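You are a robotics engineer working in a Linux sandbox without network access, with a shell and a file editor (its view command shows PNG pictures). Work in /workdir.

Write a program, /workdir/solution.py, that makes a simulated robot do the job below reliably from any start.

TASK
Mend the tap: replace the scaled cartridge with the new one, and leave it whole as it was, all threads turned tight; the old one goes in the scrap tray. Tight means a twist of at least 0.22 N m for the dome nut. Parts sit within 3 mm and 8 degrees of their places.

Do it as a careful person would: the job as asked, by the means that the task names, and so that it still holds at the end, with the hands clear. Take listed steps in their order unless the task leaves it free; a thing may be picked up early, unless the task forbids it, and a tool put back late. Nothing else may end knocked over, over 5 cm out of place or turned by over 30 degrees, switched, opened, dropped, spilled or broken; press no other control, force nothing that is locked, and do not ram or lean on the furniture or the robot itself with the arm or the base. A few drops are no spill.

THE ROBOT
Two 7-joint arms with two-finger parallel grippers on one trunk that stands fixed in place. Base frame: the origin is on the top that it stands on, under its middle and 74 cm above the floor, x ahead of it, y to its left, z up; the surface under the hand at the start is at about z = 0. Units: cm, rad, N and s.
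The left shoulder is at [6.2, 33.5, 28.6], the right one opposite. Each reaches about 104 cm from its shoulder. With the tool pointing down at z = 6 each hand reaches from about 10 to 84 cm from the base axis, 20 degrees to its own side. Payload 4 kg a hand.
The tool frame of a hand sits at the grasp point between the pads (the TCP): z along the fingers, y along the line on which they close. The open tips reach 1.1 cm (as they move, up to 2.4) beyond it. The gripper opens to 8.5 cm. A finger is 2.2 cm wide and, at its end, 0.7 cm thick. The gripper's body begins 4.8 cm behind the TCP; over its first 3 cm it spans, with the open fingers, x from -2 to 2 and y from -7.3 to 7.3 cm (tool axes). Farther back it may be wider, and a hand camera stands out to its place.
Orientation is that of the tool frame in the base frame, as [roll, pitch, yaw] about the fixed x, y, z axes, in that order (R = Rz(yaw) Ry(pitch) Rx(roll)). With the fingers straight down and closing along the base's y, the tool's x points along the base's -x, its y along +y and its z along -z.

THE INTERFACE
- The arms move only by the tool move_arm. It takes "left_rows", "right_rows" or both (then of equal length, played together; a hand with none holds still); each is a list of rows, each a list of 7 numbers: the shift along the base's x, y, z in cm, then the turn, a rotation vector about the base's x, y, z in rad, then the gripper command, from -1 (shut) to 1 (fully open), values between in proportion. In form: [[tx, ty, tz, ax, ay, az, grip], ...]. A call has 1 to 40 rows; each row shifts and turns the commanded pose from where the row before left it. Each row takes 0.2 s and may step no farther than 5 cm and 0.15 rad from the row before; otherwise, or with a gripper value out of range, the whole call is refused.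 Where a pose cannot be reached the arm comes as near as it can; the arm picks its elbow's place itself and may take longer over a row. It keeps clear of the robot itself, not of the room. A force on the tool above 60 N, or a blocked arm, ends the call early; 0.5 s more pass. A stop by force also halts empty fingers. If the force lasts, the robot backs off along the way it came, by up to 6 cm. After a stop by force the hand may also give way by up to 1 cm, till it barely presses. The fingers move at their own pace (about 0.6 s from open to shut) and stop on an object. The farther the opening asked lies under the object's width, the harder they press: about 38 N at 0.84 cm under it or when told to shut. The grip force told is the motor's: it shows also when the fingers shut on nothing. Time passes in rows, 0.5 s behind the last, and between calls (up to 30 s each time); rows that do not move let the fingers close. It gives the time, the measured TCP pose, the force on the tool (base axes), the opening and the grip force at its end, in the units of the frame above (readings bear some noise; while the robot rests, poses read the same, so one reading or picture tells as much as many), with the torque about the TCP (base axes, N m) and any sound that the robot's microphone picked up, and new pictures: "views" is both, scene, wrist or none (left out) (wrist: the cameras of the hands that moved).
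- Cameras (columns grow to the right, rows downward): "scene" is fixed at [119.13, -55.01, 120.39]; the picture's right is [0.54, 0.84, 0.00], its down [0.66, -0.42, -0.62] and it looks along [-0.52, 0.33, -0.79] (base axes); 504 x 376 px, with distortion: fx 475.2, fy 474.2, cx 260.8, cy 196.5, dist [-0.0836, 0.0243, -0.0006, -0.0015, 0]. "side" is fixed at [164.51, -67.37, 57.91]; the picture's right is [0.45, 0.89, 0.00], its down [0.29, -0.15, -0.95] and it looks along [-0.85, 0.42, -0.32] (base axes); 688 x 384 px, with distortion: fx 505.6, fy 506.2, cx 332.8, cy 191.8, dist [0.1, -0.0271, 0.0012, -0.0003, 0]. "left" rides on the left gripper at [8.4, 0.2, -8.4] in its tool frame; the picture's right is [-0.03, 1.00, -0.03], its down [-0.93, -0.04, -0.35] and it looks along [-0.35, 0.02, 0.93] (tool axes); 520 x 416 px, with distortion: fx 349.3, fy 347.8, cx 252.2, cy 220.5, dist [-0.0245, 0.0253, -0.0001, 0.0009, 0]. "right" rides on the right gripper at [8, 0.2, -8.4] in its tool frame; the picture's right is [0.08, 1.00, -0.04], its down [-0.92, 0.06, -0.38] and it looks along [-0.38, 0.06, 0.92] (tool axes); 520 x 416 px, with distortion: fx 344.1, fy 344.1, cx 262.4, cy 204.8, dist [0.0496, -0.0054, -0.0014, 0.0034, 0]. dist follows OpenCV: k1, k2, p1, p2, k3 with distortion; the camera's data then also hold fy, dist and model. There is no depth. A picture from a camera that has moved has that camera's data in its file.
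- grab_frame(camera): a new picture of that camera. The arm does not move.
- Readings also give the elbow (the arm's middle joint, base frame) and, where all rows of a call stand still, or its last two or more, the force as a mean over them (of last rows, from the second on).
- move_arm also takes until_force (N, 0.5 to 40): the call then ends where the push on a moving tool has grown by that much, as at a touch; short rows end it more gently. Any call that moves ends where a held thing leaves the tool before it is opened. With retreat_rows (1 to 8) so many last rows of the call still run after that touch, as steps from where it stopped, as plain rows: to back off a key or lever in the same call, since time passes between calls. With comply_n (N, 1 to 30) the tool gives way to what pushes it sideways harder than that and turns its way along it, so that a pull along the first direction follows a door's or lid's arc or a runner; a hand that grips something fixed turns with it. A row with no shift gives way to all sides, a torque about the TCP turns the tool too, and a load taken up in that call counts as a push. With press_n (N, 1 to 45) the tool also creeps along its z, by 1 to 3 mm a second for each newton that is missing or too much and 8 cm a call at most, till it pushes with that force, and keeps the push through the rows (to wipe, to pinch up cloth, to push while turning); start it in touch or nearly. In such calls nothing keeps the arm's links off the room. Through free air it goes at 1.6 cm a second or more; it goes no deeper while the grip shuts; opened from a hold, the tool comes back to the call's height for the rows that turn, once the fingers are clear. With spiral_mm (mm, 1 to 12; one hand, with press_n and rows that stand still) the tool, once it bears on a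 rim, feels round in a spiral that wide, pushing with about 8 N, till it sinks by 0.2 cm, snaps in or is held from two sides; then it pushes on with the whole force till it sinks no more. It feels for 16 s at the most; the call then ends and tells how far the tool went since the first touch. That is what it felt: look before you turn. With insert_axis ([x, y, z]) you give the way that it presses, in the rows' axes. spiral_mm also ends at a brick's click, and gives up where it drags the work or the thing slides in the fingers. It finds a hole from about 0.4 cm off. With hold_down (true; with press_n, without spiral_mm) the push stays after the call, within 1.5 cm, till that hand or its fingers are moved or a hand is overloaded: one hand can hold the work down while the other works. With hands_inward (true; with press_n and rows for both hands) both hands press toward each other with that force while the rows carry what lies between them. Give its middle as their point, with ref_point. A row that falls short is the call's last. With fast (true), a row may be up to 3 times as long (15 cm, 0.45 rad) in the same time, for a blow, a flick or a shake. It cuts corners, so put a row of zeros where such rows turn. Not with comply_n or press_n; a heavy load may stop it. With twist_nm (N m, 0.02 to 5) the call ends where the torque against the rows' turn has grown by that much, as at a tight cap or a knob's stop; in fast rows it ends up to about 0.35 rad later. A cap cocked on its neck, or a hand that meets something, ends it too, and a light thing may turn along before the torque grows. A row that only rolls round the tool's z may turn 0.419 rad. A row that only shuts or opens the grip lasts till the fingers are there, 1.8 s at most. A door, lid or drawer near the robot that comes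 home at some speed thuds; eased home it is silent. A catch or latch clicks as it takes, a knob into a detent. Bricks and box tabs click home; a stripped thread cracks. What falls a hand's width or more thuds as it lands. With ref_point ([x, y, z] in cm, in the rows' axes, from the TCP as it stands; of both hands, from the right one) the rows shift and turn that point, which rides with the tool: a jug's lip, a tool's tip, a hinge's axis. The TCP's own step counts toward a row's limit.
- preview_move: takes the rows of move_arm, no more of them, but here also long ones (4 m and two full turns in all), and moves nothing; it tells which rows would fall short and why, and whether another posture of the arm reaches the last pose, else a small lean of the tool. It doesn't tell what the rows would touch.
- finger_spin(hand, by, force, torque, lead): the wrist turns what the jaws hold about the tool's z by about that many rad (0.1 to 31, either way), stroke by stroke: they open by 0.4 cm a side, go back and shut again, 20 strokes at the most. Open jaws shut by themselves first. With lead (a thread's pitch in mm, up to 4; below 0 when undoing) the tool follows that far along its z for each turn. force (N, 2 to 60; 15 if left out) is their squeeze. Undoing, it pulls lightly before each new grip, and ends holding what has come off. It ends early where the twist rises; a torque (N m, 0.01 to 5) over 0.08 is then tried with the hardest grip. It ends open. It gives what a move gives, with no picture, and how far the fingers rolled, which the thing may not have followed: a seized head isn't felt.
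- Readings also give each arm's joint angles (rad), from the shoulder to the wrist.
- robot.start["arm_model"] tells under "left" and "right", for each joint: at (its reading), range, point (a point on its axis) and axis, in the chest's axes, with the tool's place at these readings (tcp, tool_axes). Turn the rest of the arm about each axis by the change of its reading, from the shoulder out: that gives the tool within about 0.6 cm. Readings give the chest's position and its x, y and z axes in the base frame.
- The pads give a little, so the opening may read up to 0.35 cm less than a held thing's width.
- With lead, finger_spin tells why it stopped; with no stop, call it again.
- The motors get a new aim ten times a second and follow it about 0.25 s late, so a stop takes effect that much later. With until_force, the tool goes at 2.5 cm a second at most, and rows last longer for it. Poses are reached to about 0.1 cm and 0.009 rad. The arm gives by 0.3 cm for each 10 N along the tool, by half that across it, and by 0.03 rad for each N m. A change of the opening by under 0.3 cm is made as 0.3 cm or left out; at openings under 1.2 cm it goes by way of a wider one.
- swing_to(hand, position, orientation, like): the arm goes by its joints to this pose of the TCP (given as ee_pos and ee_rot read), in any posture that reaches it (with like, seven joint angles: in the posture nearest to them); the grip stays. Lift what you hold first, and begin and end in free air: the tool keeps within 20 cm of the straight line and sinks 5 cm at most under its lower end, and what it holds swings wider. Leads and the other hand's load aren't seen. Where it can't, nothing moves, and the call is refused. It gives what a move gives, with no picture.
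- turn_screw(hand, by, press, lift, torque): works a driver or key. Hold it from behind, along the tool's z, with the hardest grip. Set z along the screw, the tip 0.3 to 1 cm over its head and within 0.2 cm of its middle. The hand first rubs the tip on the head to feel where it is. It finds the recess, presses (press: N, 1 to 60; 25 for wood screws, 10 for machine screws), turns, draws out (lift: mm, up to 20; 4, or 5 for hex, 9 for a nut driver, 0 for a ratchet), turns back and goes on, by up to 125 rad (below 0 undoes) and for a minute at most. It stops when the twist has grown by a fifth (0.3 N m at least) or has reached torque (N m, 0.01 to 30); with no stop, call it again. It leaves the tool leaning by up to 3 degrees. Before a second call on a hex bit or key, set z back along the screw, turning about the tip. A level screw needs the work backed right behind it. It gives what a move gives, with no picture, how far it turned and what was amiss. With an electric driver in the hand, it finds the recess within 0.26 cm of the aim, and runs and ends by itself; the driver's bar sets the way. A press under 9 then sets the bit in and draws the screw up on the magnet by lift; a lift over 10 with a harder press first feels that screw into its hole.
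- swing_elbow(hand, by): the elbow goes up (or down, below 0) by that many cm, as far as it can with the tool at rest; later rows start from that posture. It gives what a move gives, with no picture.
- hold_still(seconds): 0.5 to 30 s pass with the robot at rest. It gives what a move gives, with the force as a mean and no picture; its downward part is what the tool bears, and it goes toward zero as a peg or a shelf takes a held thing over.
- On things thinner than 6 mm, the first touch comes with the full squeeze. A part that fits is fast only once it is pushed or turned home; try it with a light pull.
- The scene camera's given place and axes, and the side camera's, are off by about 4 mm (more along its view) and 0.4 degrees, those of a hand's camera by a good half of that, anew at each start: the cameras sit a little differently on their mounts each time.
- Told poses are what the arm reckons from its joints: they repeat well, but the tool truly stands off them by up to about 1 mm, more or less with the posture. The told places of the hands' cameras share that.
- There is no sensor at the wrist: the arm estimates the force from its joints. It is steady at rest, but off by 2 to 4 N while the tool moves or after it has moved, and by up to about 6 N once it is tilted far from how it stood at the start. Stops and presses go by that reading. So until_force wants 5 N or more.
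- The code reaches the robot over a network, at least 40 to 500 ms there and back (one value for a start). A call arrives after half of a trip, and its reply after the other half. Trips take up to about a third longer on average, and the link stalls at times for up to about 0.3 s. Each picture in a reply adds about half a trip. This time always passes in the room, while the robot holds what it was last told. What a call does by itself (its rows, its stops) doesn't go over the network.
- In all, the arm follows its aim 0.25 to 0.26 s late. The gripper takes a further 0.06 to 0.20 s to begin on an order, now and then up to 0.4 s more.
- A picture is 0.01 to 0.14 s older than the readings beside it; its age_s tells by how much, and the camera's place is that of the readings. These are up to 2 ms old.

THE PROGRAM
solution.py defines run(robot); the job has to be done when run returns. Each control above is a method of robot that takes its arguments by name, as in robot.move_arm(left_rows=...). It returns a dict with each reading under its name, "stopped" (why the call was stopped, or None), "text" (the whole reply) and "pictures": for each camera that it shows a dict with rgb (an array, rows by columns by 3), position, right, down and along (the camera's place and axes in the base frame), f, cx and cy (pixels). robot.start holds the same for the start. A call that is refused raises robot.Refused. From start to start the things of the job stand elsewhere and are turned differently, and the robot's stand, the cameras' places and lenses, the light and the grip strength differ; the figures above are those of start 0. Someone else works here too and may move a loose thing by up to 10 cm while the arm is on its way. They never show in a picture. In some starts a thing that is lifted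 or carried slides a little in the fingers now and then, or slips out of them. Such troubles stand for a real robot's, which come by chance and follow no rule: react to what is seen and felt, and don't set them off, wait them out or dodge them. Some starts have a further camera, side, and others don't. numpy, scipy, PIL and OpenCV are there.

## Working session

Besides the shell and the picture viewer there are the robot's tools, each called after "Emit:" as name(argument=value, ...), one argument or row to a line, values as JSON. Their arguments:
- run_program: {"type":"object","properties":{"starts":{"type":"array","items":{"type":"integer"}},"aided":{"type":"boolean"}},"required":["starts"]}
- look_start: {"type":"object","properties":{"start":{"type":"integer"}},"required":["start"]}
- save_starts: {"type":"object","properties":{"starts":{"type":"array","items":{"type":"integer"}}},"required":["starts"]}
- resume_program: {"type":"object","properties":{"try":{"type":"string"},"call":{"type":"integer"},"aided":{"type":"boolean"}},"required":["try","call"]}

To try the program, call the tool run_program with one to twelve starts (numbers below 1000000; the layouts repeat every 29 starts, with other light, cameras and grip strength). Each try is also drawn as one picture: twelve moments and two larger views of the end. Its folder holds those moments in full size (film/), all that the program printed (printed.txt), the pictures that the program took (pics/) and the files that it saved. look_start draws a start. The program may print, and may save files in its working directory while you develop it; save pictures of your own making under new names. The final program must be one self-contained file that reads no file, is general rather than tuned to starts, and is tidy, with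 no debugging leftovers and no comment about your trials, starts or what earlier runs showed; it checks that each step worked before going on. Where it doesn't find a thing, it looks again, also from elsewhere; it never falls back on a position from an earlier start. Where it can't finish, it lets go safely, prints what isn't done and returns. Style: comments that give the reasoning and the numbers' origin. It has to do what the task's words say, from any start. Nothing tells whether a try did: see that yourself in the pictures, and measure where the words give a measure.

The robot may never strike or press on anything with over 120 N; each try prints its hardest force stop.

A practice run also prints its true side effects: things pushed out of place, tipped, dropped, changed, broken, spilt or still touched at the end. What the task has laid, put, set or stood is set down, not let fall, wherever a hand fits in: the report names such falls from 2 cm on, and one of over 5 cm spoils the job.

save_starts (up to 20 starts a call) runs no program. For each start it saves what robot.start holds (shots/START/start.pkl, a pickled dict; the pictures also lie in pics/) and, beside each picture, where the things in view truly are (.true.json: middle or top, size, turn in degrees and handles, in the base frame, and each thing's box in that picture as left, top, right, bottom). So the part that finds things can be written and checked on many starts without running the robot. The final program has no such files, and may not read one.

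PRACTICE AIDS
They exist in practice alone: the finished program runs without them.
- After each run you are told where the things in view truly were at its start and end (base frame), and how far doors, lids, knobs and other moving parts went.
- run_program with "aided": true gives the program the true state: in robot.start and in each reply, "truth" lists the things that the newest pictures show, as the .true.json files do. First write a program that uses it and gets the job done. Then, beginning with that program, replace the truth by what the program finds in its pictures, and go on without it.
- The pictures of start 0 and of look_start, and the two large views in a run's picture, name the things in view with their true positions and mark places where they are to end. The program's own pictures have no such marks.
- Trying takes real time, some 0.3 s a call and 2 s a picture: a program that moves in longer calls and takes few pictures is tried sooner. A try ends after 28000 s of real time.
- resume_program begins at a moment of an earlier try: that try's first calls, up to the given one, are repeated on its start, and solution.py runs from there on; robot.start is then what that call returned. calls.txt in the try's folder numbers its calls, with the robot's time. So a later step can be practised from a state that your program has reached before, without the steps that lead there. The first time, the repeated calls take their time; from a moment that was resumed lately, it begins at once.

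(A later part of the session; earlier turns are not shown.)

```bash
cd /workdir && sed -n 1,480p src/f_job.py
```

```text
# ---------------------------------------------------------------- the job

MOUNT_SLACK = [0.2, 0.2, 0.25, 0.004, 0.004, 0.004]
STROKE, LEAD = 120 * DEG, 0.05
HOLD = 35


class Part:
    """A loose part. `width` is where the jaws take it, `grip` how high over its foot the tips
    end, `seat` how high its foot stands on the tap, and `entry` how far it slides on there.
    `plain` is the share of its outline that shows as edges even in a poor picture."""

    def __init__(self, name, shape, rests, height, width, grip, seat, entry, plain):
        self.name, self.shape, self.height, self.width = name, shape, height, width
        self.rests = [(np.eye(3), shape)] + rests
        self.grip, self.seat, self.entry, self.plain = grip, seat, entry, plain
        self.pose = None  # on the table
        self.held = None  # in the tool's frame
        self.proud = 0.0  # over its seat, as last felt
        self.astray = False  # since it fell, till it is seen upright on the table

    def balls(self, pose):
        end = [6, 0, 1] if self.shape is LEVER else [0, 0, self.height - 2]
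        return balls(pose([0, 0, 0.5]), pose(end), 2.5)


class Job:
    def __init__(self, robot):
        self.robot = robot
        self.arms = [Arm(robot, "left"), Arm(robot, "right")]
        self.worker, self.helper = self.arms
        self.fitter = self.worker
        self.lever = Part("lever", LEVER, LEVER_RESTS, 2.3, 3.64, 0.3, LEVER_FOOT, 1.45, 0.38)
        self.nut = Part("dome nut", NUT, NUT_RESTS, 2.76, 4.86, 0.35, NUT_FOOT, 4.75, 0.31)
        self.old, self.new = (
            Part(age + " cartridge", CARTRIDGE, CARTRIDGE_RESTS, 6.34, 2.22, 3.45, CARTRIDGE_FOOT, 2.85, 0.38)
            for age in ("old", "new"))
        self.parts = [self.lever, self.nut, self.old, self.new]
        self.mounted = [self.old, self.nut, self.lever]
        self.tap = self.tray = self.table = self.hold = self.touch_error = self.fallen = None
        self.scale, self.tap_score, self.troubles = 1.04, 0.0, 0

    @property
    def level(self):
        """The height of the table."""
        return self.tap.origin[2]

    @property
    def safe(self):
        """The TCP's height at which the fingers and their load pass over the tap."""
        return self.level + 20 * self.scale

    def lifted(self, pose):
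        """A pose at the safe height: drawn back along the fingers till they are clear, then raised."""
        clear = withdrawn(pose, min(pose.origin[2] + 7, self.safe))
        return Pose(at_height(clear.origin, self.safe), pose.axes)

    # Looking

    def look_round(self):
        """Look all round with both hands; yields the views so far from one place after another."""
        views = []
        for x, y in ((42, 22), (54, 34), (30, 18)):
            posts = {arm: np.array([x, y * np.sign(arm.shoulder[1]), 42.0]) for arm in self.arms}
            # The hand that is nearer the middle makes way first.
            for arm in sorted(self.arms, key=lambda arm: arm.aim.origin[1] * arm.shoulder[1]):
                out = arm.outward(posts[arm])
                third = np.copysign(120 * DEG, wrap(arm.aim.yaw - out))
                arm.swing(Pose(posts[arm], tool_axes(out + third)))
                views.append(arm.picture())
                for _ in range(2):
                    arm.step(spin=-third * UP, turn_stride=0.3)
                    views.append(arm.picture())
            views.append(View(self.robot.grab_frame(camera="scene")["pictures"]["scene"]))
            yield views

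    def survey(self):
        for arm in self.arms:
            with contextlib.suppress(Failed):  # as high as the first posture lets it go
                arm.step((42 - arm.aim.origin[2]) * UP)
        for views in self.look_round():
            views = views + [View(picture) for picture in self.robot.start["pictures"].values()]
            score, middle, yaw = find_slab(views)
            cartridges = agreed(point for view in views for point in see_cartridge(view, 0.0))
            trays = agreed(point for view in views for point in see_tray(view, 0.0))
            note('survey', score, middle, yaw / DEG, cartridges[:2], trays[:2])
            if score > 0.3 and all(places and places[0][1] >= 2 for places in (cartridges, trays)):
                self.tap = Pose(at_height(middle, 0), turn_z(yaw))
                self.new.pose, self.tray = Pose(at_height(cartridges[0][0], 0), np.eye(3)), trays[0][0]
                self.table = Table(views, [(middle, 13), (self.tray, 12), (self.new.pose.origin, 5)])
                self.share_out()
                self.measure_tap()
                return
        raise Failed("the tap, the new cartridge and the tray are not all to be seen")

    def share_out(self):
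        """The worker must stand upright over the tap, and had best reach the cartridge so too."""
        def merit(arm):
            def room(point, *heights):
                axes = tool_axes(arm.outward(point))
                return arm.room(*(Pose(at_height(point, z), axes) for z in heights))
            over_tap = room(self.tap.origin, 11, 21)
            return over_tap > 0.1, room(self.new.pose.origin, 6, 21) > 0, over_tap

        self.helper, self.worker = sorted(self.arms, key=merit)
        self.fitter = self.worker

    def measure_tap(self):
        """Six close views give the tap's place and size and the error of the camera's bracket:
        rolling the hand shows that error across the tool, and leaning it shows it along the tool."""
        arm, views = self.worker, []
        arm.mount = np.zeros(6)
        self.helper.travel(self.helper.resting)
        middle = at_height(self.tap.origin, 4)
        out = arm.outward(middle)
        for roll, aside, lean in ((-110, 0, 0), (-110, 0, 21), (0, -5, 0), (0, 5, 0),
                                  (110, 0, 21), (110, 0, 0)):
            point = middle + aside * heading(out + np.pi / 2)
            pose = arm.pointing(point, 21, 24, out + roll * DEG, lean)
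            if pose is not None:
                arm.travel(pose)
                views.append(arm.picture())
        # The column stands 1.85 behind the slab's middle; the lever shows which end is the front.
        fits, shape = [], WHOLE_TAP if self.lever in self.mounted else self.tap_shape()
        for axes in (self.tap.axes, turn_z(np.pi) @ self.tap.axes):
            pose = Pose(self.tap.origin - 1.85 * self.scale * axes[:, 0], axes)
            slack = [1, 1, 1, 0, 0, 0.1, 0.05]
            rough = Fit(views, SLAB, pose, self.scale, slack, 1.5)
            fits.append(Fit(views, shape, rough.pose, rough.scale, slack + MOUNT_SLACK, 0.6))
        best = max(fits, key=lambda fit: fit.score)
        note('measure', [round(f.score, 2) for f in fits], best.pose.origin, best.pose.yaw / DEG, best.scale * 100, best.mount[:3], best.mount[3:] / DEG)
        if best.score < 0.25:
            raise Failed("the tap's outline is not to be made out")
        self.tap, self.scale, self.tap_score, arm.mount = best.pose, best.scale, best.score, best.mount

    def seat(self, part):
        return Pose(self.tap([0, 0, part.seat * self.scale]), self.tap.axes)

    def tap_shape(self):
        """What shows of the tap as it now is."""
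        shape = SLAB + (NECK if len(self.mounted) < 2 else raised(NUT[:1], NUT_FOOT + self.nut.proud))
        for top in self.mounted[-1:]:
            shape = shape + raised(top.shape[1:], top.seat + top.proud)
        return shape

    def hide(self, view, shape, pose):
        for piece, _ in shape:
            view.hide(pose(piece * self.scale))

    def look(self):
        """A picture by the working hand, with its load checked and masked out."""
        view = self.worker.picture()
        for part in self.parts:
            if part.held is not None and not part.astray:
                self.check_load(view, part)
        return view

    def check_tap(self):
        """The tap stands loose and may creep, so it is found anew before each step on it."""
        fit = Fit([self.look()], self.tap_shape(), self.tap, self.scale, [0.5, 0.5, 0, 0, 0, 0.05], 0.7)
        note('tap', fit.score / self.tap_score, 'moved', fit.pose.origin - self.tap.origin, 'err', tap_error(fit.pose))
        if fit.score < 0.5 * self.tap_score:
            raise Failed("the tap is not where it was")
        moved, self.tap = flat_distance(fit.pose.origin, self.tap.origin), fit.pose
        return moved

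    def check_load(self, view, part):
        """A part turns a little as the jaws shut. Later it may slide down or swing between them."""
        tool = self.worker.pose
        was, pads = tool * part.held, tool([0, 0, finger_tips(self.worker.width) - 0.8])
        best = Fit([view], part.shape, was, self.scale, [0.15, 0.05, 0, 0, 0, 0.08], 0.3, tool.axes)
        pose, least = Pose(was.origin, best.pose.axes), best.score + 0.14
        swings = [Pose(pads, turn(angle * DEG * tool.axes[:, 1])) * was.moved(-pads)
                  for angle in range(-30, 31, 5)]
        for guess in scan([view], part.shape, swings, self.scale, np.outer(np.arange(0, -2, -0.1), UP))[:4]:
            fit = Fit([view], part.shape, guess, self.scale, [0.1, 0.05, 0.2, 0, 0.08, 0.08], 0.3, tool.axes)
            change = was.inverse() * fit.pose
            if fit.score > least and (change.origin[2] < -0.4 or change.tilt > 5 * DEG):
                pose, least = fit.pose, fit.score
        note('load', part.name, best.score, least, 'seen', off(tool, was, pose), 'true', off(tool, was, true_pose(part, self.scale)))
        part.held = tool.inverse() * pose
        self.hide(view, part.shape, pose)

    def hide_others(self, view, part):
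        self.hide(view, self.tap_shape(), self.tap)
        view.hide(at_height(self.tray, self.level) + lathe((8.5, 1.0)))
        for other in self.parts:
            if other is not part and other.pose is not None:
                self.hide(view, other.shape, other.pose)

    def match(self, views, part, places, axes, shape, slack):
        """Fits of a part that rests in one way within 2 cm of any of some places."""
        def poses(yaws):
            return [standing(shape, self.scale, place, turn_z(yaw * DEG) @ axes) for place in places for yaw in yaws]

        if abs(axes[2, 2]) < 0.5:
            guesses = scan(views, shape, poses(range(0, 360, 9)), self.scale, square(2.2, 0.22))[:3]
        else:
            # The round pieces look the same however the part is turned, so they give the place first.
            rounds = [(piece, crisp) for piece, crisp in shape if len(piece) > 8 and abs(piece[:, 1].mean()) < 0.1]
            guesses = []
            for place in scan(views, rounds, poses([0]), self.scale, square(2, 0.16))[:3]:
                yaws = np.arange(0, 360, 6) * DEG if part is self.lever else [0]
                if part is self.new:
                    place = Fit(views, rounds, place, self.scale, [0.3, 0.3], 0.3).pose
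                    yaws = [key_direction(views[0], place.origin, self.scale)]
                turned = [place.moved(0, yaw * UP) for yaw in yaws]
                guesses += scan(views, shape, turned, self.scale, square(0.6, 0.12))[:2]
        return [Fit(views, shape, pose, self.scale, slack, 0.3) for pose in guesses]

    def see_part(self, part, reach):
        """Look for an upright part within `reach` of where it was; gives the best fit, or None."""
        view, was = self.look(), at_height(part.pose.origin, self.level)
        self.hide_others(view, part)
        if part is self.new:
            places = [at_height(place, self.level) for place in see_cartridge(view, self.level, (0.3, 0.15))
                      if flat_distance(place, was) < reach + 3]
        else:
            places = was + square(reach, 4)
        fits = [fit for fit in self.match([view], part, places, *part.rests[0], [0.3, 0.3, 0, 0, 0, 0.1])
                if len(outline(view, part.shape, fit.pose, self.scale)[0])
                > 0.7 * len(outline(view, part.shape, fit.pose, self.scale, masked=False)[0])]
        best = max(fits, key=lambda fit: fit.score, default=None)
        note('see', part.name, reach, best and best.score, best and best.pose.origin, 'err', best and off(Pose([0, 0, 0], np.eye(3)), true_pose(part, self.scale), best.pose))
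        return best if best and best.score > 0.75 * part.plain else None

    def see_astray(self, views, part, places):
        """The best fit of a part in any rest near some places; it may also lean on something."""
        fits = [self.match(views, part, places, *rest, [0.3, 0.3, 0.1, 0.1, 0.1, 0.1]) for rest in part.rests]
        note('astray', part.name, [round(max([f.score for f in x] + [0]), 2) for x in fits])
        return max(itertools.chain(*fits), key=lambda fit: fit.score, default=None)

    def go_round(self, point):
        """Takes the working hand to one place after another that shows a point's surroundings."""
        arm = self.worker
        for aside, roll in ((0, 0), (0, 120), (0, -120), (10, -120), (10, 0), (10, 120)):
            roll = arm.outward(point) + roll * DEG
            post = arm.pointing(point + aside * heading(roll) + 3 * UP, 3, self.safe, roll)
            if post is not None:
                arm.travel(withdrawn(post, self.safe))
                yield

    def find(self, part):
        """Look for a part from above, and from other sides till it is plain to see."""
        was, fits = part.pose.origin, []
        for _ in () if part.astray else self.go_round(was):
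            fit = self.see_part(part, 12)
            if fit:
                fits.append(fit)
                if fit.score > part.plain + 0.05 or flat_distance(fit.pose.origin, was) < 1.5:
                    break
        part.pose = max(fits, key=lambda fit: fit.score).pose if fits else self.search(part)
        part.astray = (part.pose.tilt > 7 * DEG or part.pose.origin[2] > self.level + 1
                       or flat_distance(part.pose.origin, self.tray) < 7)

    def search(self, part):
        """The pose of a part that has fallen: on the table, in the tray or on the slab.
        Three views at a time tell how it lies, and three from right above must confirm that."""
        def three_views(posts):
            return [self.look() for _ in itertools.islice(posts, 3)]

        self.worker.jaws(OPEN)
        was = at_height(part.pose.origin, self.level)
        spots = was + square(26, 1)
        tray = at_height(self.tray, self.level + 0.4)
        slab = self.tap(self.scale * np.array(list(itertools.product((-5, -1, 2, 5.5, 9), (-3.5, 0, 3.5), [2.9]))))
        for middle, places in ((was, None), (tray, tray + square(4, 4)), (self.tap.origin, slab),
                               (was + 12 * heading(bearing(was - self.tap.origin)), None)):
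            views = three_views(self.go_round(middle))
            if places is None:
                for view in views:
                    self.hide_others(view, part)
                places = busy_places(views, spots[self.table.bare_radius(spots) > -4], 10)
            guess = self.see_astray(views, part, places)
            if guess and guess.score > 0.2:
                spot = at_height(guess.pose.origin, places[0][2])
                fit = self.see_astray(three_views(self.go_round(spot)), part, [spot])
                note('search', part.name, guess.score, guess.pose.origin, fit and (round(fit.score, 2), fit.pose.origin.round(1), round(fit.pose.yaw / DEG), round(fit.pose.tilt / DEG)))
                if fit and fit.score > 0.8 * part.plain and flat_distance(fit.pose.origin, spot) < 2.5:
                    return fit.pose
        raise Failed(f"the {part.name} is not to be seen")

    def find_tray(self):
        """Look for the tray, of which the hand may hide a part; gives how far it has moved."""
        was = self.tray
        for _ in itertools.chain([None], self.go_round(was)):
            seen = see_tray(self.look(), self.level)
            note('tray', self.tray, seen)
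            if seen:
                self.tray = min(seen, key=lambda middle: flat_distance(middle, was))
                return flat_distance(was, self.tray)
        raise Failed("the tray is not to be seen")

    # Keeping clear

    def obstacles(self, but=None):
        """The job's own things, as balls."""
        scale, tap = self.scale, self.tap
        rods = [(tap([0, 0, 3]), tap([0, 0, 12.5 * scale]), 2.7),
                (tap([0, 0, 7 * scale]), tap([10 * scale, 0, 7 * scale]), 1.5)]
        rods += [(tap([-6 * scale, y, 1]), tap([9.5 * scale, y, 1]), 2.0) for y in (-4.2, 4.2)]
        rods += [(at_height(self.tray + 7 * side, self.level),) * 2 + (2.5,)
                 for side in heading(np.arange(0, 360, 30) * DEG)]
        parts = [part for part in self.parts if part.pose is not None and part is not but]
        return np.vstack([balls(*rod) for rod in rods] + [part.balls(part.pose) for part in parts])

    def clearance(self, pose, but=None):
        """How far the worker, in this pose, stays from everything."""
        hand = hand_balls(pose)
        robot = np.vstack([TRUNK, self.helper.body(self.helper.aim)])
        return min(gap(hand, self.obstacles(but)), self.table.gap(hand), gap(self.worker.body(pose), robot) - 2)

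    def placing(self, part, spot, roll, rest=np.eye(3), tilt=0.0):
        """The tool's pose that sets the held part on a spot, in some rest or tilted outward."""
        out, back = self.worker.outward(spot), part.held.inverse()
        axes = turn(tilt * heading(out + np.pi / 2)) @ turn_z(out + roll - bearing(rest @ back.axes[:, 0])) @ rest
        return standing(part.shape, self.scale, spot, axes) * back

    def parking(self, part, rest):
        """A spot and a roll to set the held part down: on bare table, clear of all, near the tap."""
        arm, found = self.worker, []
        # A part that lies is best left crosswise, since the wrist leans farthest sideways.
        rolls = (90, -90, 55, -55, 125, -125) if part.astray else (0, 70, -70, 140, -140)
        lane = np.vstack([hand_balls(pose) for pose in self.way_to_hold(self.hold)[1:]])
        spots = at_height(self.tap.origin, self.level) + square(45, 2.5)
        for spot, bare in zip(spots, self.table.bare_radius(spots)):
            again = Pose(spot + 2 * UP, tool_axes(self.fitter.outward(spot)))
            if bare < 4 or self.fitter.room(again, withdrawn(again, self.safe)) < 0:
                continue
            # The upright tool reaches from 25 to 69 cm; the middle of that is best.
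            awkward = max(abs(flat_distance(spot, self.fitter.shoulder) - 47) - 12, 0)
            for rank, roll in enumerate(np.multiply(rolls, DEG)):
                pose = self.placing(part, spot, roll, rest)
                if arm.room(pose, self.lifted(pose)) > 0.03:
                    clear = min(self.clearance(pose), gap(part.balls(pose * part.held), lane) - 1, 6)
                    if clear > 0.5:
                        found.append((4 * clear + 3 * min(bare, 10) - awkward - 0.7 * rank
                                      - 0.3 * flat_distance(spot, self.tap.origin), pose, spot, roll))
        if not found:
            raise Failed(f"there is no free place for the {part.name}")

        def merit_with_way(item):
            way = arm.way(arm.joints, self.lifted(item[1]), 0.2) + [self.lifted(item[1])]
            return item[0] + 4 * min(3, *map(self.clearance, way))

        _, _, spot, roll = max(sorted(found, key=lambda item: -item[0])[:150], key=merit_with_way)
        note('parking', part.name, spot, roll, self.table.bare_radius(spot))
        return spot, roll

    # The helper

    def holding_pose(self):
        """Shut fingers on the slab beside the column, lying low with the camera underneath, so
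        that the worker's hand fits in over them. The spout takes up 55 degrees to either side."""
        worker, helper, found = self.worker, self.helper, []
        waiting = np.vstack([TRUNK, worker.body(worker.aim)])
        working = np.vstack([TRUNK, worker.body(withdrawn(worker.aim, self.level + 13))])
        working = working[working[:, 2] > self.level + 20]
        things = self.obstacles()
        things = things[flat_distance(things[:, :3], self.tap.origin) > 4]
        for angle, twist in itertools.product(range(55, 306, 5), (0, -12, 12, -24, 24)):
            azimuth = self.tap.yaw + angle * DEG
            axes = tool_axes(azimuth + twist * DEG, 52 * DEG, azimuth)
            corners = box(-1.1, 1.1, 0.7, 2.4, 2.4) @ axes.T
            touch = 4.3 * self.scale * heading(angle * DEG) + 2.8 * self.scale * UP
            pose = Pose(self.tap(touch) - at_height(axes @ [1.1, 0, 2.4], corners[:, 2].min()), axes)
            way = self.way_to_hold(pose)
            room = helper.room(*way)
            if room < 0:
                continue
            way = helper.way(helper.posture(helper.resting), way[0], 0.2)[-6:] + way
            swept = np.vstack([helper.body(via) for via in way])
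            clear = [gap(swept, waiting), gap(helper.body(pose), working) + 2,
                     min(gap(hand_balls(via)[-3:], things) for via in way[-2:]) + 2,
                     self.table.gap(swept[flat_distance(swept[:, :3], helper.shoulder) > 15], 0.45) + 3]
            # The farther inside the slab's edge it presses, the less the tap tips under a pull.
            inside = min(5.6 - abs(touch[1]) / self.scale, 7.0 + touch[0] / self.scale)
            merit = 3 * min(*clear, 5) + np.minimum(clear, 10).mean() + 10 * min(room, 0.3)
            found.append((merit + 1.5 * inside - abs(twist) / 12, min(clear), pose, angle, twist, room, np.array(clear)))
        best = max(found, key=lambda item: item[0], default=(0, -1, None))
        note('hold', *best[3:])
        if best[1] < 0:
            raise Failed("the second hand finds no room to hold the tap down")
        return best[2]

    def way_to_hold(self, pose):
        beside = Pose(pose([0, 0, -10]) + 5 * UP, pose.axes)
        return [Pose(at_height(beside.origin, 33), pose.axes), beside, pose]

    def hold_tap(self):
        """The tap weighs about 18 N: it would lift with its push fits and spin with its nut."""
        arm = self.helper
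        self.hold = self.holding_pose()
        above, beside, pose = self.way_to_hold(self.hold)
        arm.jaws(0)
        arm.travel(above)
        arm.move(beside)
        arm.swing(beside)
        if self.check_tap() > 0.7 or arm.feel(pose.moved(0.9 * UP), force=12, stride=1.0):
            raise Failed("the way to the slab is not free")
        if not arm.feel(pose.moved(-1.2 * UP)):
            raise Failed("the second hand does not feel the slab")
        note('touch', arm.pose.origin - pose.origin)
        arm.bear(HOLD)
        # Without hold_down, each stop of the other hand would end the push.
        arm.step(press_n=HOLD, insert_axis=[0, 0, -1], hold_down=True)

    def let_tap_go(self):
        arm = self.helper
        arm.move(arm.pose.moved(0.8 * UP), stride=0.5)
        for pose in reversed(self.way_to_hold(self.hold)[:2]):
            if pose.origin[2] > arm.aim.origin[2]:
                arm.move(pose)
        arm.travel(arm.resting)

    def hand_over(self, arm):
        """Let this arm do the work from now on."""
        if arm is not self.worker:
            self.worker.travel(self.worker.resting)
            self.worker, self.helper = self.helper, self.worker

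    # Handling parts

    def grip_pose(self, part, pose, axes):
        """Where the tool grips an upright part."""
        return pinch(pose([0, 0, part.grip * self.scale]), axes, part.width * self.scale)

    def averted(self, arm):
        """The roll over the tap that turns an arm's camera away from the other shoulder."""
        out = arm.outward(self.tap.origin)
        away = bearing(self.tap.origin - arm.shoulder * [1, -1, 1])
        return out + np.clip(wrap(away - out), -100 * DEG, 100 * DEG)

    def pulling_grip(self, part):
        """The arm and the tool's axes for a pull of up to 36 N. A far-stretched arm has less;
        leaning the wrist toward the shoulder gains some, and the other arm may be the nearer one."""
        found, need = [], 36 if part is self.lever or self.troubles else 25
        for arm, lean in itertools.product(self.arms, range(-35, 36, 5)):
            roll = arm.outward(self.tap.origin)
            if part is self.lever:  # its arm has to pass between the fingers
                aside = wrap(2 * (roll - self.tap.yaw)) / 2
                roll += np.clip(aside, -12 * DEG, 12 * DEG) * (lean != 0) - aside
            elif lean == 0:
                roll = self.averted(arm)
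            tool = self.grip_pose(part, self.seat(part), tool_axes(roll, lean * DEG, roll))
            free = tool.moved((part.entry + 2.5) * UP)
            if arm.room(tool, free, self.lifted(tool), self.lifted(free)) > 0:
                merit = min(arm.strength(tool), need) - abs(lean) / 20 - 8 * (arm is not self.fitter)
                found.append((merit, arm, tool.axes, lean, arm.strength(tool)))
        if not found:
            raise Failed(f"no arm reaches the {part.name}")
        note('pull', part.name, max(found, key=lambda item: item[0])[1].side, *max(found, key=lambda item: item[0])[3:])
        return max(found, key=lambda item: item[0])[1:3]

    def over_tap(self, roll=None):
        roll = self.averted(self.worker) if roll is None else roll
        self.worker.travel(Pose(at_height(self.tap.origin, self.safe), tool_axes(roll)))
        self.check_tap()

    def poised(self, part, tool, clear):
        """A grip pose, withdrawn till the tips are `clear` over the part's top."""
        return withdrawn(tool, tool.origin[2] + (part.height - part.grip) * self.scale + clear)

    def open_for(self, part):
        self.worker.jaws(part.width * self.scale + 1.6)

    def take(self, part, pose, tool, width=None):
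        """Go down round a part with the open jaws, and shut them."""
        arm = self.worker
        arm.move(self.poised(part, tool, 0.6), stride=1.0)
        if arm.feel(tool) and arm.feel(tool) and arm.pose.origin[2] > tool.origin[2] + 0.4:
            raise Failed(f"the fingers meet something beside the {part.name}")
        if not arm.grip((width or part.width) * self.scale):
            raise Failed(f"the jaws shut to {arm.width:.1f} cm, which is not the {part.name}")
        part.held = arm.pose.inverse() * pose
        part.held.origin[1] = (tool.inverse() * pose).origin[1]  # the jaws centre it
        part.pose = None

    def gauge(self, part):
```

```bash
cd /workdir && sed -n 481,940p src/f_job.py
```

```text
        """Feel for a part's top with the tips; False if it is not on the tap. The first touch,
        on the lever as it was, tells how far touch and pictures differ (up to 0.4 cm)."""
        arm = self.worker
        arm.jaws(2.7 * self.scale if part is self.nut else 0)  # astride the cartridge's collar
        top = self.seat(part)([0, 0, part.height * self.scale + finger_tips(arm.opening)])
        arm.move(Pose(at_height(top, arm.aim.origin[2]), arm.aim.axes))
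        if not arm.feel(Pose(top - 0.9 * UP, arm.aim.axes)):
            return False
        if self.touch_error is None:
            self.touch_error = arm.pose.origin[2] - top[2]
        part.proud = arm.pose.origin[2] - top[2] - self.touch_error
        note('gauge', part.name, part.proud)
        return True

    def push_home(self, part):
        """Push on the part's top harder than any push fit needs (36 N); True if it snapped in."""
        arm = self.worker
        if not self.gauge(part) or part.proud > part.entry - 0.5:
            raise Failed(f"the {part.name} has not gone on")
        touch = arm.pose
        snapped = arm.bear(45)
        arm.move(touch.moved(1.0 * UP), stride=0.5)
        return snapped

    def check_home(self, part, tolerance):
        if not self.gauge(part) or not -0.25 < part.proud < tolerance:
            raise Failed(f"the {part.name} does not sit at its height")
        self.rise()
        self.check_tap()

    def rise(self):
        arm, top = self.worker, self.lifted(self.worker.aim)
        if flat_distance(top.origin, arm.aim.origin) > 0.2:
            arm.move(withdrawn(arm.aim, min(arm.aim.origin[2] + 7, self.safe)), stride=1.5)
        arm.move(top, stride=1.5)

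    def release(self, part):
        self.worker.jaws(self.worker.width + 1.3)
        part.held = None
        self.rise()

    def set_down(self, part, tool):
        arm = self.worker
        arm.move(tool.moved(2 * UP), stride=1.5)
        if not arm.feel(tool.moved(-2 * UP)):
            raise Failed(f"nothing bears the {part.name}")
        note('setdown', arm.pose.origin - tool.origin)
        if arm.pose.origin[2] > tool.origin[2] + 1.4 and not self.troubles and not part.astray:
            raise Failed(f"something is in the way under the {part.name}")
        pose = arm.pose * part.held
        part.pose = Pose(at_height(pose.origin, self.level), turn_z(pose.yaw))
        self.release(part)

    def park(self, part, rest=None):
        """Set the held part aside; one that is astray stays as it lay, unless a rest is given."""
        if rest is None:
            rest = (self.worker.pose * part.held).axes if part.astray else np.eye(3)
        spot, roll = self.parking(part, rest)
        self.worker.travel(self.lifted(self.placing(part, spot, roll, rest)))
        self.look()
        self.set_down(part, self.placing(part, spot, roll, rest))
        self.hand_over(self.fitter)

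    def put_in_tray(self, part):
        """Stand a part in the tray's middle, as upright as the arm can. The floor is 0.4 high."""
        arm = self.worker
        for _ in range(5):
            floor = at_height(self.tray, self.level + 0.4)
            tools = (self.placing(part, floor, roll * DEG, tilt=tilt * DEG)
                     for tilt in sorted(range(-90, 91, 3), key=abs) for roll in (0, 90, -90, 140, -140))
            tool = next((tool for tool in tools if arm.room(tool, self.lifted(tool)) > 0), None)
            if tool is None:
                raise Failed("the tray is out of reach")
            arm.travel(self.lifted(tool))
            if self.find_tray() < 1.5:
                arm.travel(self.lifted(tool))
                self.set_down(part, tool)
                return
        raise Failed("the tray does not stay in one place")

    def picking_axes(self, part):
        """How to take a part so that the wrist can turn it to the spout's direction over the tap."""
        arm, found = self.worker, []
        for offset in ((0, 180, 20, -20, 160, -160) if part is self.lever else range(-180, 180, 10)):
            tool, there = (self.grip_pose(part, pose, tool_axes(pose.yaw + offset * DEG))
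                           for pose in (part.pose, self.seat(part)))
            room = arm.room(tool, self.lifted(tool))
            if part is not self.nut:
                room = min(room, arm.room(there) - 0.1)
            # The key and the lever's arm are seen best when they point at the camera.
            hidden = abs(offset) / 180 + 3 * (part is self.new and abs(offset) > 90)
            if room > 0:
                found.append((20 * min(room, 0.05) + min(self.clearance(tool, part), 3) - hidden, tool.axes))
        if found:
            return max(found, key=lambda item: item[0])[1]
        tool = arm.pointing(part.pose([0, 0, part.grip]), 2.3, self.safe, least_lean=3)
        if tool is None:
            raise Failed(f"the {part.name} is out of reach")
        return tool.axes

    def astray_grips(self, part):
        """Grips for a part as it lies: (tool, width, turn toward upright when it is set down).
        A tool that leans by 45 degrees one way at first, and then the other, gives a quarter turn."""
        pose, scale = part.pose, self.scale
        floor = pose.origin[2] - standing(part.shape, scale, np.zeros(3), pose.axes).origin[2]
        flat, headward = part.height < part.width, bearing(pose.axes[:, 2])
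        if pose.tilt < 45 * DEG:
            for roll, lean in itertools.product(range(0, 360, 180 if part is self.lever else 15), (0, 20, -20)):
                roll = pose.yaw + roll * DEG
                yield self.grip_pose(part, pose, tool_axes(roll, lean * DEG, roll)), part.width, np.zeros(3)
        elif flat and pose.tilt < 135 * DEG:
            # It is taken high up by its faces. Tipped past its balance, it settles on its foot.
            point = at_height(pose([0, 0, scale * part.height / 2]), floor + 0.57 * scale * part.width)
            for roll in headward + np.array([90, -90]) * DEG:
                yield (pinch(point, tool_axes(roll), scale * part.height), part.height,
                       48 * DEG * heading(headward - np.pi / 2))
        else:
            # Under a flat part, the tips leave room for the lever's arm; a cartridge is taken by its body.
            along, low, width = (1.2, 0.8, part.width) if flat else (2.0, 0.4, 3.28)
            ways = np.arange(90, 450, 180 if part is self.lever else 30) * DEG + pose.yaw if flat else [headward]
            point = at_height(pose([0, 0, scale * along]), floor + low)
            for way, roll, lean in itertools.product(ways, (0, np.pi), np.array([45, 33, 0]) * DEG):
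                back = (47 if roll else 57) * DEG  # less where the camera comes underneath
                yield (pinch(point, tool_axes(way + roll, lean, way), scale * width), width,
                       (lean > 0) * min(lean + back, np.pi / 2) * heading(way - np.pi / 2))

    def retrieve(self, part):
        """Bring a part that is astray to a free place, turning it toward upright if there is room."""
        arm, found = self.worker, []
        for tool, width, spin in self.astray_grips(part):
            room = arm.room(tool, self.lifted(tool))
            if room > 0:
                clear = min(self.clearance(tool, part), self.clearance(self.lifted(tool), part), 2)
                found.append((clear + min(room, 0.3) + 1.5 * np.linalg.norm(spin), tool, width, spin))
        if not found:
            raise Failed(f"the {part.name} is out of reach")
        _, tool, width, spin = max(found, key=lambda item: item[0])
        note('retrieve', part.name, _, 180 - tool.tilt / DEG, np.linalg.norm(spin) / DEG)
        rest = turn(spin) @ part.pose.axes
        arm.travel(self.lifted(tool))
        arm.jaws(width * self.scale + 1.6)
        if any(arm.feel(self.poised(part, tool, clear), force=12, stride=1.0) for clear in (4.0, 0.6)):
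            raise Failed(f"the way to the {part.name} is not free")
        self.take(part, part.pose, tool, width)
        self.rise()
        self.park(part, rest)

    def fetch(self, part):
        """Pick a part up with the tool upright. One that only a leaning tool reaches is parked first."""
        arm = self.worker
        self.find(part)
        for count in range(10):
            if part.astray:
                self.retrieve(part)
                self.find(part)
                continue
            was, tool = part.pose, self.grip_pose(part, part.pose, self.picking_axes(part))
            arm.travel(self.lifted(tool))
            self.open_for(part)
            arm.move(self.poised(part, tool, 2.0), stride=1.5)
            # A last look from close by is the most exact, and shows if someone has moved the part.
            fit = self.see_part(part, 0)
            seen = part.pose = fit.pose if fit else was
            turned = 0 if part is self.nut else wrap(part.pose.yaw - was.yaw)
            if fit is None or flat_distance(seen.origin, was.origin) > 1.5:
                part.astray = count > 1  # if it keeps missing, it may not be upright
                self.rise()
                self.find(part)
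            elif tool.axes[2, 2] > -0.9999:
                self.take(part, seen, self.grip_pose(part, seen, tool.axes))
                self.rise()
                self.park(part)
            elif abs(turned) > 8 * DEG:
                self.rise()
            else:
                self.take(part, seen, self.grip_pose(part, seen, turn_z(turned) @ tool.axes))
                self.rise()
                return
        raise Failed(f"the {part.name} is not to be got hold of")

    def over_seat(self, part):
        """How high the held part is over its seat."""
        return (self.worker.pose * part.held).origin[2] - self.seat(part).origin[2]

    def work_in(self, part, sunk, force):
        """Push the held part on, twisting it to and fro ever wider while it sticks; True once it has sunk."""
        arm, twist = self.worker, 0
        if self.over_seat(part) < sunk:
            return True
        for angle in (0, 4, -4, 11, -11, 0):
            arm.step(spin=(angle - twist) * DEG * UP, turn_stride=0.03)
            arm.bear(force)
            twist = angle
            note('work_in', angle, self.over_seat(part))
            if self.over_seat(part) < sunk:
                break
        arm.move(Pose(arm.pose.origin, arm.aim.axes), stride=0.5)
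        return self.over_seat(part) < sunk

    def put_on(self, part, sunk, force):
        """Lower the held part onto the tap till it is less than `sunk` over its seat."""
        arm, seat = self.worker, self.seat(part)
        if part is self.nut:
            seat.axes = turn_z((arm.aim * part.held).yaw)
        tool = seat * part.held.inverse()
        arm.move(tool.moved((part.entry * self.scale + 0.8) * UP), stride=1.0)
        for _ in range(2):  # brushing the rim ends a move too
            if self.over_seat(part) > sunk and not arm.feel(arm.aim.moved(-(self.over_seat(part) + 0.8) * UP)):
                raise Failed(f"the {part.name} misses the tap")
            note('put_on', part.name, self.over_seat(part))
        if not self.work_in(part, sunk, force):
            # It bears on the rim. Feeling round comes last, as it may drag the tap along.
            if not arm.step(press_n=force, spiral_mm=4, insert_axis=[0, 0, -1])["stopped"]:
                # A push that was not cut short is still in the commanded pose.
                arm.aim = arm.pose.moved((arm.tare[2] - arm.force[2]) / 18 * UP)
                arm.move(arm.pose, stride=0.5)
            note('spiral', part.name, self.over_seat(part), (arm.pose.origin - tool.origin)[:2])
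            if not self.work_in(part, sunk + 0.1, force):
                raise Failed(f"the {part.name} does not go on")
        part.proud = self.over_seat(part)

    # The dome nut

    def stroke_middle(self):
        """The roll that keeps the camera away from the other hand, as far as the wrist allows."""
        out = self.worker.outward(self.tap.origin)
        return out + np.clip(wrap(bearing(self.hold.axes[:, 2]) - out), -100 * DEG, 100 * DEG)

    def regrip_nut(self, tool):
        arm, width = self.worker, self.nut.width * self.scale
        if arm.opening < width:
            arm.move(Pose(arm.pose.origin, arm.aim.axes))
            arm.jaws(width + 1.0)
        arm.raise_elbow()
        arm.move(tool)
        if not arm.grip(width):
            raise Failed(f"the jaws shut to {arm.width:.1f} cm, which is not the dome nut")
        self.helper.read(arm.reply)
        note('holding', self.helper.force - self.helper.tare)
        if self.helper.force[2] - self.helper.tare[2] < HOLD / 2:
            raise Failed("the second hand has lost its hold")

    def unscrew(self):
        """Each stroke also draws up by 0.4 cm. The thread holds that (7 N) till the nut is free."""
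        arm = self.worker
        start = arm.aim
        for stroke in range(1, 16):
            before = arm.pose.origin[2]
            arm.step((0.4 if stroke > 4 else LEAD) * UP, STROKE * UP)
            note('undo', stroke, arm.pose.origin[2] - before)
            if arm.pose.origin[2] - before > 0.25 and not arm.feel(arm.aim.moved(1.0 * UP)):
                if arm.width > self.nut.width * self.scale - 0.4:
                    return
            self.regrip_nut(start.moved(stroke * LEAD * UP))
        raise Failed("the dome nut does not come free")

    def tighten(self):
        """Turn on by small steps till the twist is 0.65 N m or the pads slip, and open the jaws
        under that load. What the reading then drops by, the nut has borne; it wavers by 0.1."""
        arm, free = self.worker, self.worker.twist
        for _ in range(12):
            arm.step(spin=-3 * DEG * UP)
            if arm.twist - free > 0.65:
                break
        loaded = arm.twist
        arm.jaws(self.nut.width * self.scale + 1.0)
        note('tighten', _, free, loaded, arm.twist)
        return loaded - max(arm.twist, free) > 0.22 + 0.1

    def screw_on(self, roll):
        arm = self.worker
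        start = Pose(arm.pose.origin, tool_axes(roll))
        self.regrip_nut(start)
        for stroke in range(1, 17):
            arm.step(-0.3 * UP)  # 5 N keep the nut on its thread
            # A stop takes 0.25 s, so the strokes slow down where the thread (3 turns) may end.
            stopped = arm.step(-LEAD * UP, -STROKE * UP, turn_stride=0.14 if stroke < 8 else 0.07,
                               twist_nm=0.5)["stopped"]
            note('do up', stroke, arm.pose.origin - start.origin)
            again = start.moved(-min(stroke, 10) * LEAD * UP)
            self.regrip_nut(again)
            if stopped or stroke > 10:
                if self.tighten():
                    return
                self.regrip_nut(again)
        raise Failed("the dome nut does not come tight")

    # The steps

    def remove(self, part):
        """Take a part off the tap while the other hand holds that down."""
        self.over_tap()
        felt = self.gauge(part)
        self.rise()
        if not felt:
            self.lose(part)
            raise Failed(f"the {part.name} is not on the tap")
        pose = self.seat(part).moved(part.proud * UP)
        if part is self.nut:
            self.hold_tap()
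            self.open_for(part)
            self.over_tap(self.stroke_middle() - STROKE / 2)
            arm, axes = self.worker, self.worker.aim.axes
        else:
            arm, axes = self.pulling_grip(part)
            self.hand_over(arm)
            arm.travel(self.lifted(self.grip_pose(part, pose, axes)))
            self.open_for(part)
            self.hold_tap()
            self.check_tap()
        pose = self.seat(part).moved(part.proud * UP)
        self.take(part, pose, self.grip_pose(part, pose, axes))
        free = at_height(arm.pose.origin, arm.pose.origin[2] + part.entry + 2.5 - part.proud)
        if part is self.nut:
            self.unscrew()
            arm.step(4 * UP, stride=0.5)
        else:
            if part is not self.lever:
                arm.draw(part.entry * self.scale - part.proud, self.tap.origin, 0.9 - part.proud)
            # The arm stretches by 2 cm before a fit of 36 N gives.
            arm.step(free - arm.aim.origin, stride=0.2)
            if arm.pose.origin[2] < free[2] - 0.5 or arm.width < part.width - 0.5:
                raise Failed(f"the {part.name} does not come off")
        self.mounted.remove(part)
        self.rise()
        self.let_tap_go()
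        self.look()

    def take_off(self, part):
        if part in self.mounted:
            self.remove(part)
            self.park(part)

    def scrap_cartridge(self):
        old = self.old
        if old in self.mounted:
            self.remove(old)
        else:
            self.fetch(old)
        self.put_in_tray(old)
        self.find_tray()
        self.hand_over(self.fitter)
        if flat_distance(old.pose.origin, self.tray) > 5:
            raise Failed("the old cartridge is not in the tray")

    def push_on(self, part, sunk, force, tolerance):
        self.take_off(part)
        self.fetch(part)
        self.over_tap((self.seat(part) * part.held.inverse()).yaw)
        self.put_on(part, sunk, force)
        self.mounted.append(part)
        self.release(part)
        self.over_tap(self.worker.aim.yaw)
        self.check_home(part, 0.2 if self.push_home(part) else tolerance)

    def fit_nut(self):
        nut = self.nut
        self.take_off(nut)
        self.fetch(nut)
        self.over_tap()
        self.hold_tap()
        roll = self.stroke_middle() + STROKE / 2
        self.over_tap(roll)
        self.put_on(nut, 0.9, 8)
        self.mounted.append(nut)
        self.screw_on(roll)
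        nut.held, nut.proud = None, 0.0
        self.rise()
        self.let_tap_go()
        self.over_tap()
        self.check_home(nut, 0.15)

    # When a step has failed

    def lose(self, part):
        """A part has fallen; the search for it begins under the hand."""
        part.held, part.pose = None, Pose(at_height(self.worker.pose.origin, self.level), np.eye(3))
        part.astray, self.fallen = True, part
        if part in self.mounted:
            self.mounted.remove(part)

    def let_go(self):
        """Free both hands and lift them. A part that is held and comes free is parked."""
        arm = self.worker
        load = next((part for part in self.parts if part.held is not None), None)
        arm.move(arm.pose, stride=0.5)
        if load and arm.width < 1.8:
            self.lose(load)
        elif load:
            on_tap = flat_distance(arm.pose.origin, self.tap.origin) < 2 and self.over_seat(load) < load.entry
            # One that sticks is left there, since pulling harder would lift the tap.
            stays = on_tap and (load in self.mounted or arm.feel(arm.aim.moved(load.entry * UP), force=10))
            self.mounted = [part for part in self.mounted if part is not load] + [load] * bool(stays)
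            if stays:
                load.held = None
        if arm.opening < arm.width - 0.5 and not (load and load.held):
            arm.jaws(arm.width + 1.6)
        if arm.pose.origin[2] < self.safe - 1:
            self.rise()
        if self.helper.pose.origin[2] < 30:
            self.let_tap_go()
        self.helper.travel(self.helper.resting)
        if load and load.held:
            self.park(load)
            load.astray = True  # it may not have been upright to begin with
        self.hand_over(self.fitter)

    def recover(self):
        if not self.tap_score:
            return
        self.let_go()
        try:
            self.over_tap()
        except Failed:
            self.worker.travel(self.worker.resting)
            _, middle, yaw = find_slab(next(self.look_round()))
            self.tap = Pose(at_height(middle, self.level), turn_z(yaw))
            self.measure_tap()
            self.over_tap()
        part, self.fallen = self.fallen, None
        if part:
            if flat_distance(part.pose.origin, self.tap.origin) < 6 and self.gauge(part):
                self.mounted.append(part)
                part.pose, part.astray = None, False
            self.rise()
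            if part.pose:
                self.find(part)
                # It must not lie where the hands work on the tap.
                if flat_distance(part.pose.origin, self.tap.origin) < 15 and part is not self.old:
                    self.fetch(part)
                    self.park(part)


def run(robot):
    job = Job(robot)
    steps = [("find the things", job.survey),
             ("take the lever off", lambda: job.take_off(job.lever)),
             ("take the dome nut off", lambda: job.take_off(job.nut)),
             ("put the old cartridge in the tray", job.scrap_cartridge),
             ("fit the new cartridge", lambda: job.push_on(job.new, 0.5, 20, 0.2)),
             ("tighten the dome nut", job.fit_nut),
             ("fit the lever", lambda: job.push_on(job.lever, 0.7, 15, 0.05))]
    for done, (name, step) in enumerate(steps):
        for attempt in range(4):
            try:
                job.troubles = attempt
                if attempt:
                    job.recover()
                step()
                break
            except (Failed, robot.Refused) as trouble:
                print(f"Trouble with '{name}': {trouble}")
                note('TROUBLE', name, trouble)
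        else:
            print("Not done:", "; ".join(name for name, _ in steps[done:]))
            return
    job.worker.travel(job.worker.resting)
    print("The tap is mended.")
```

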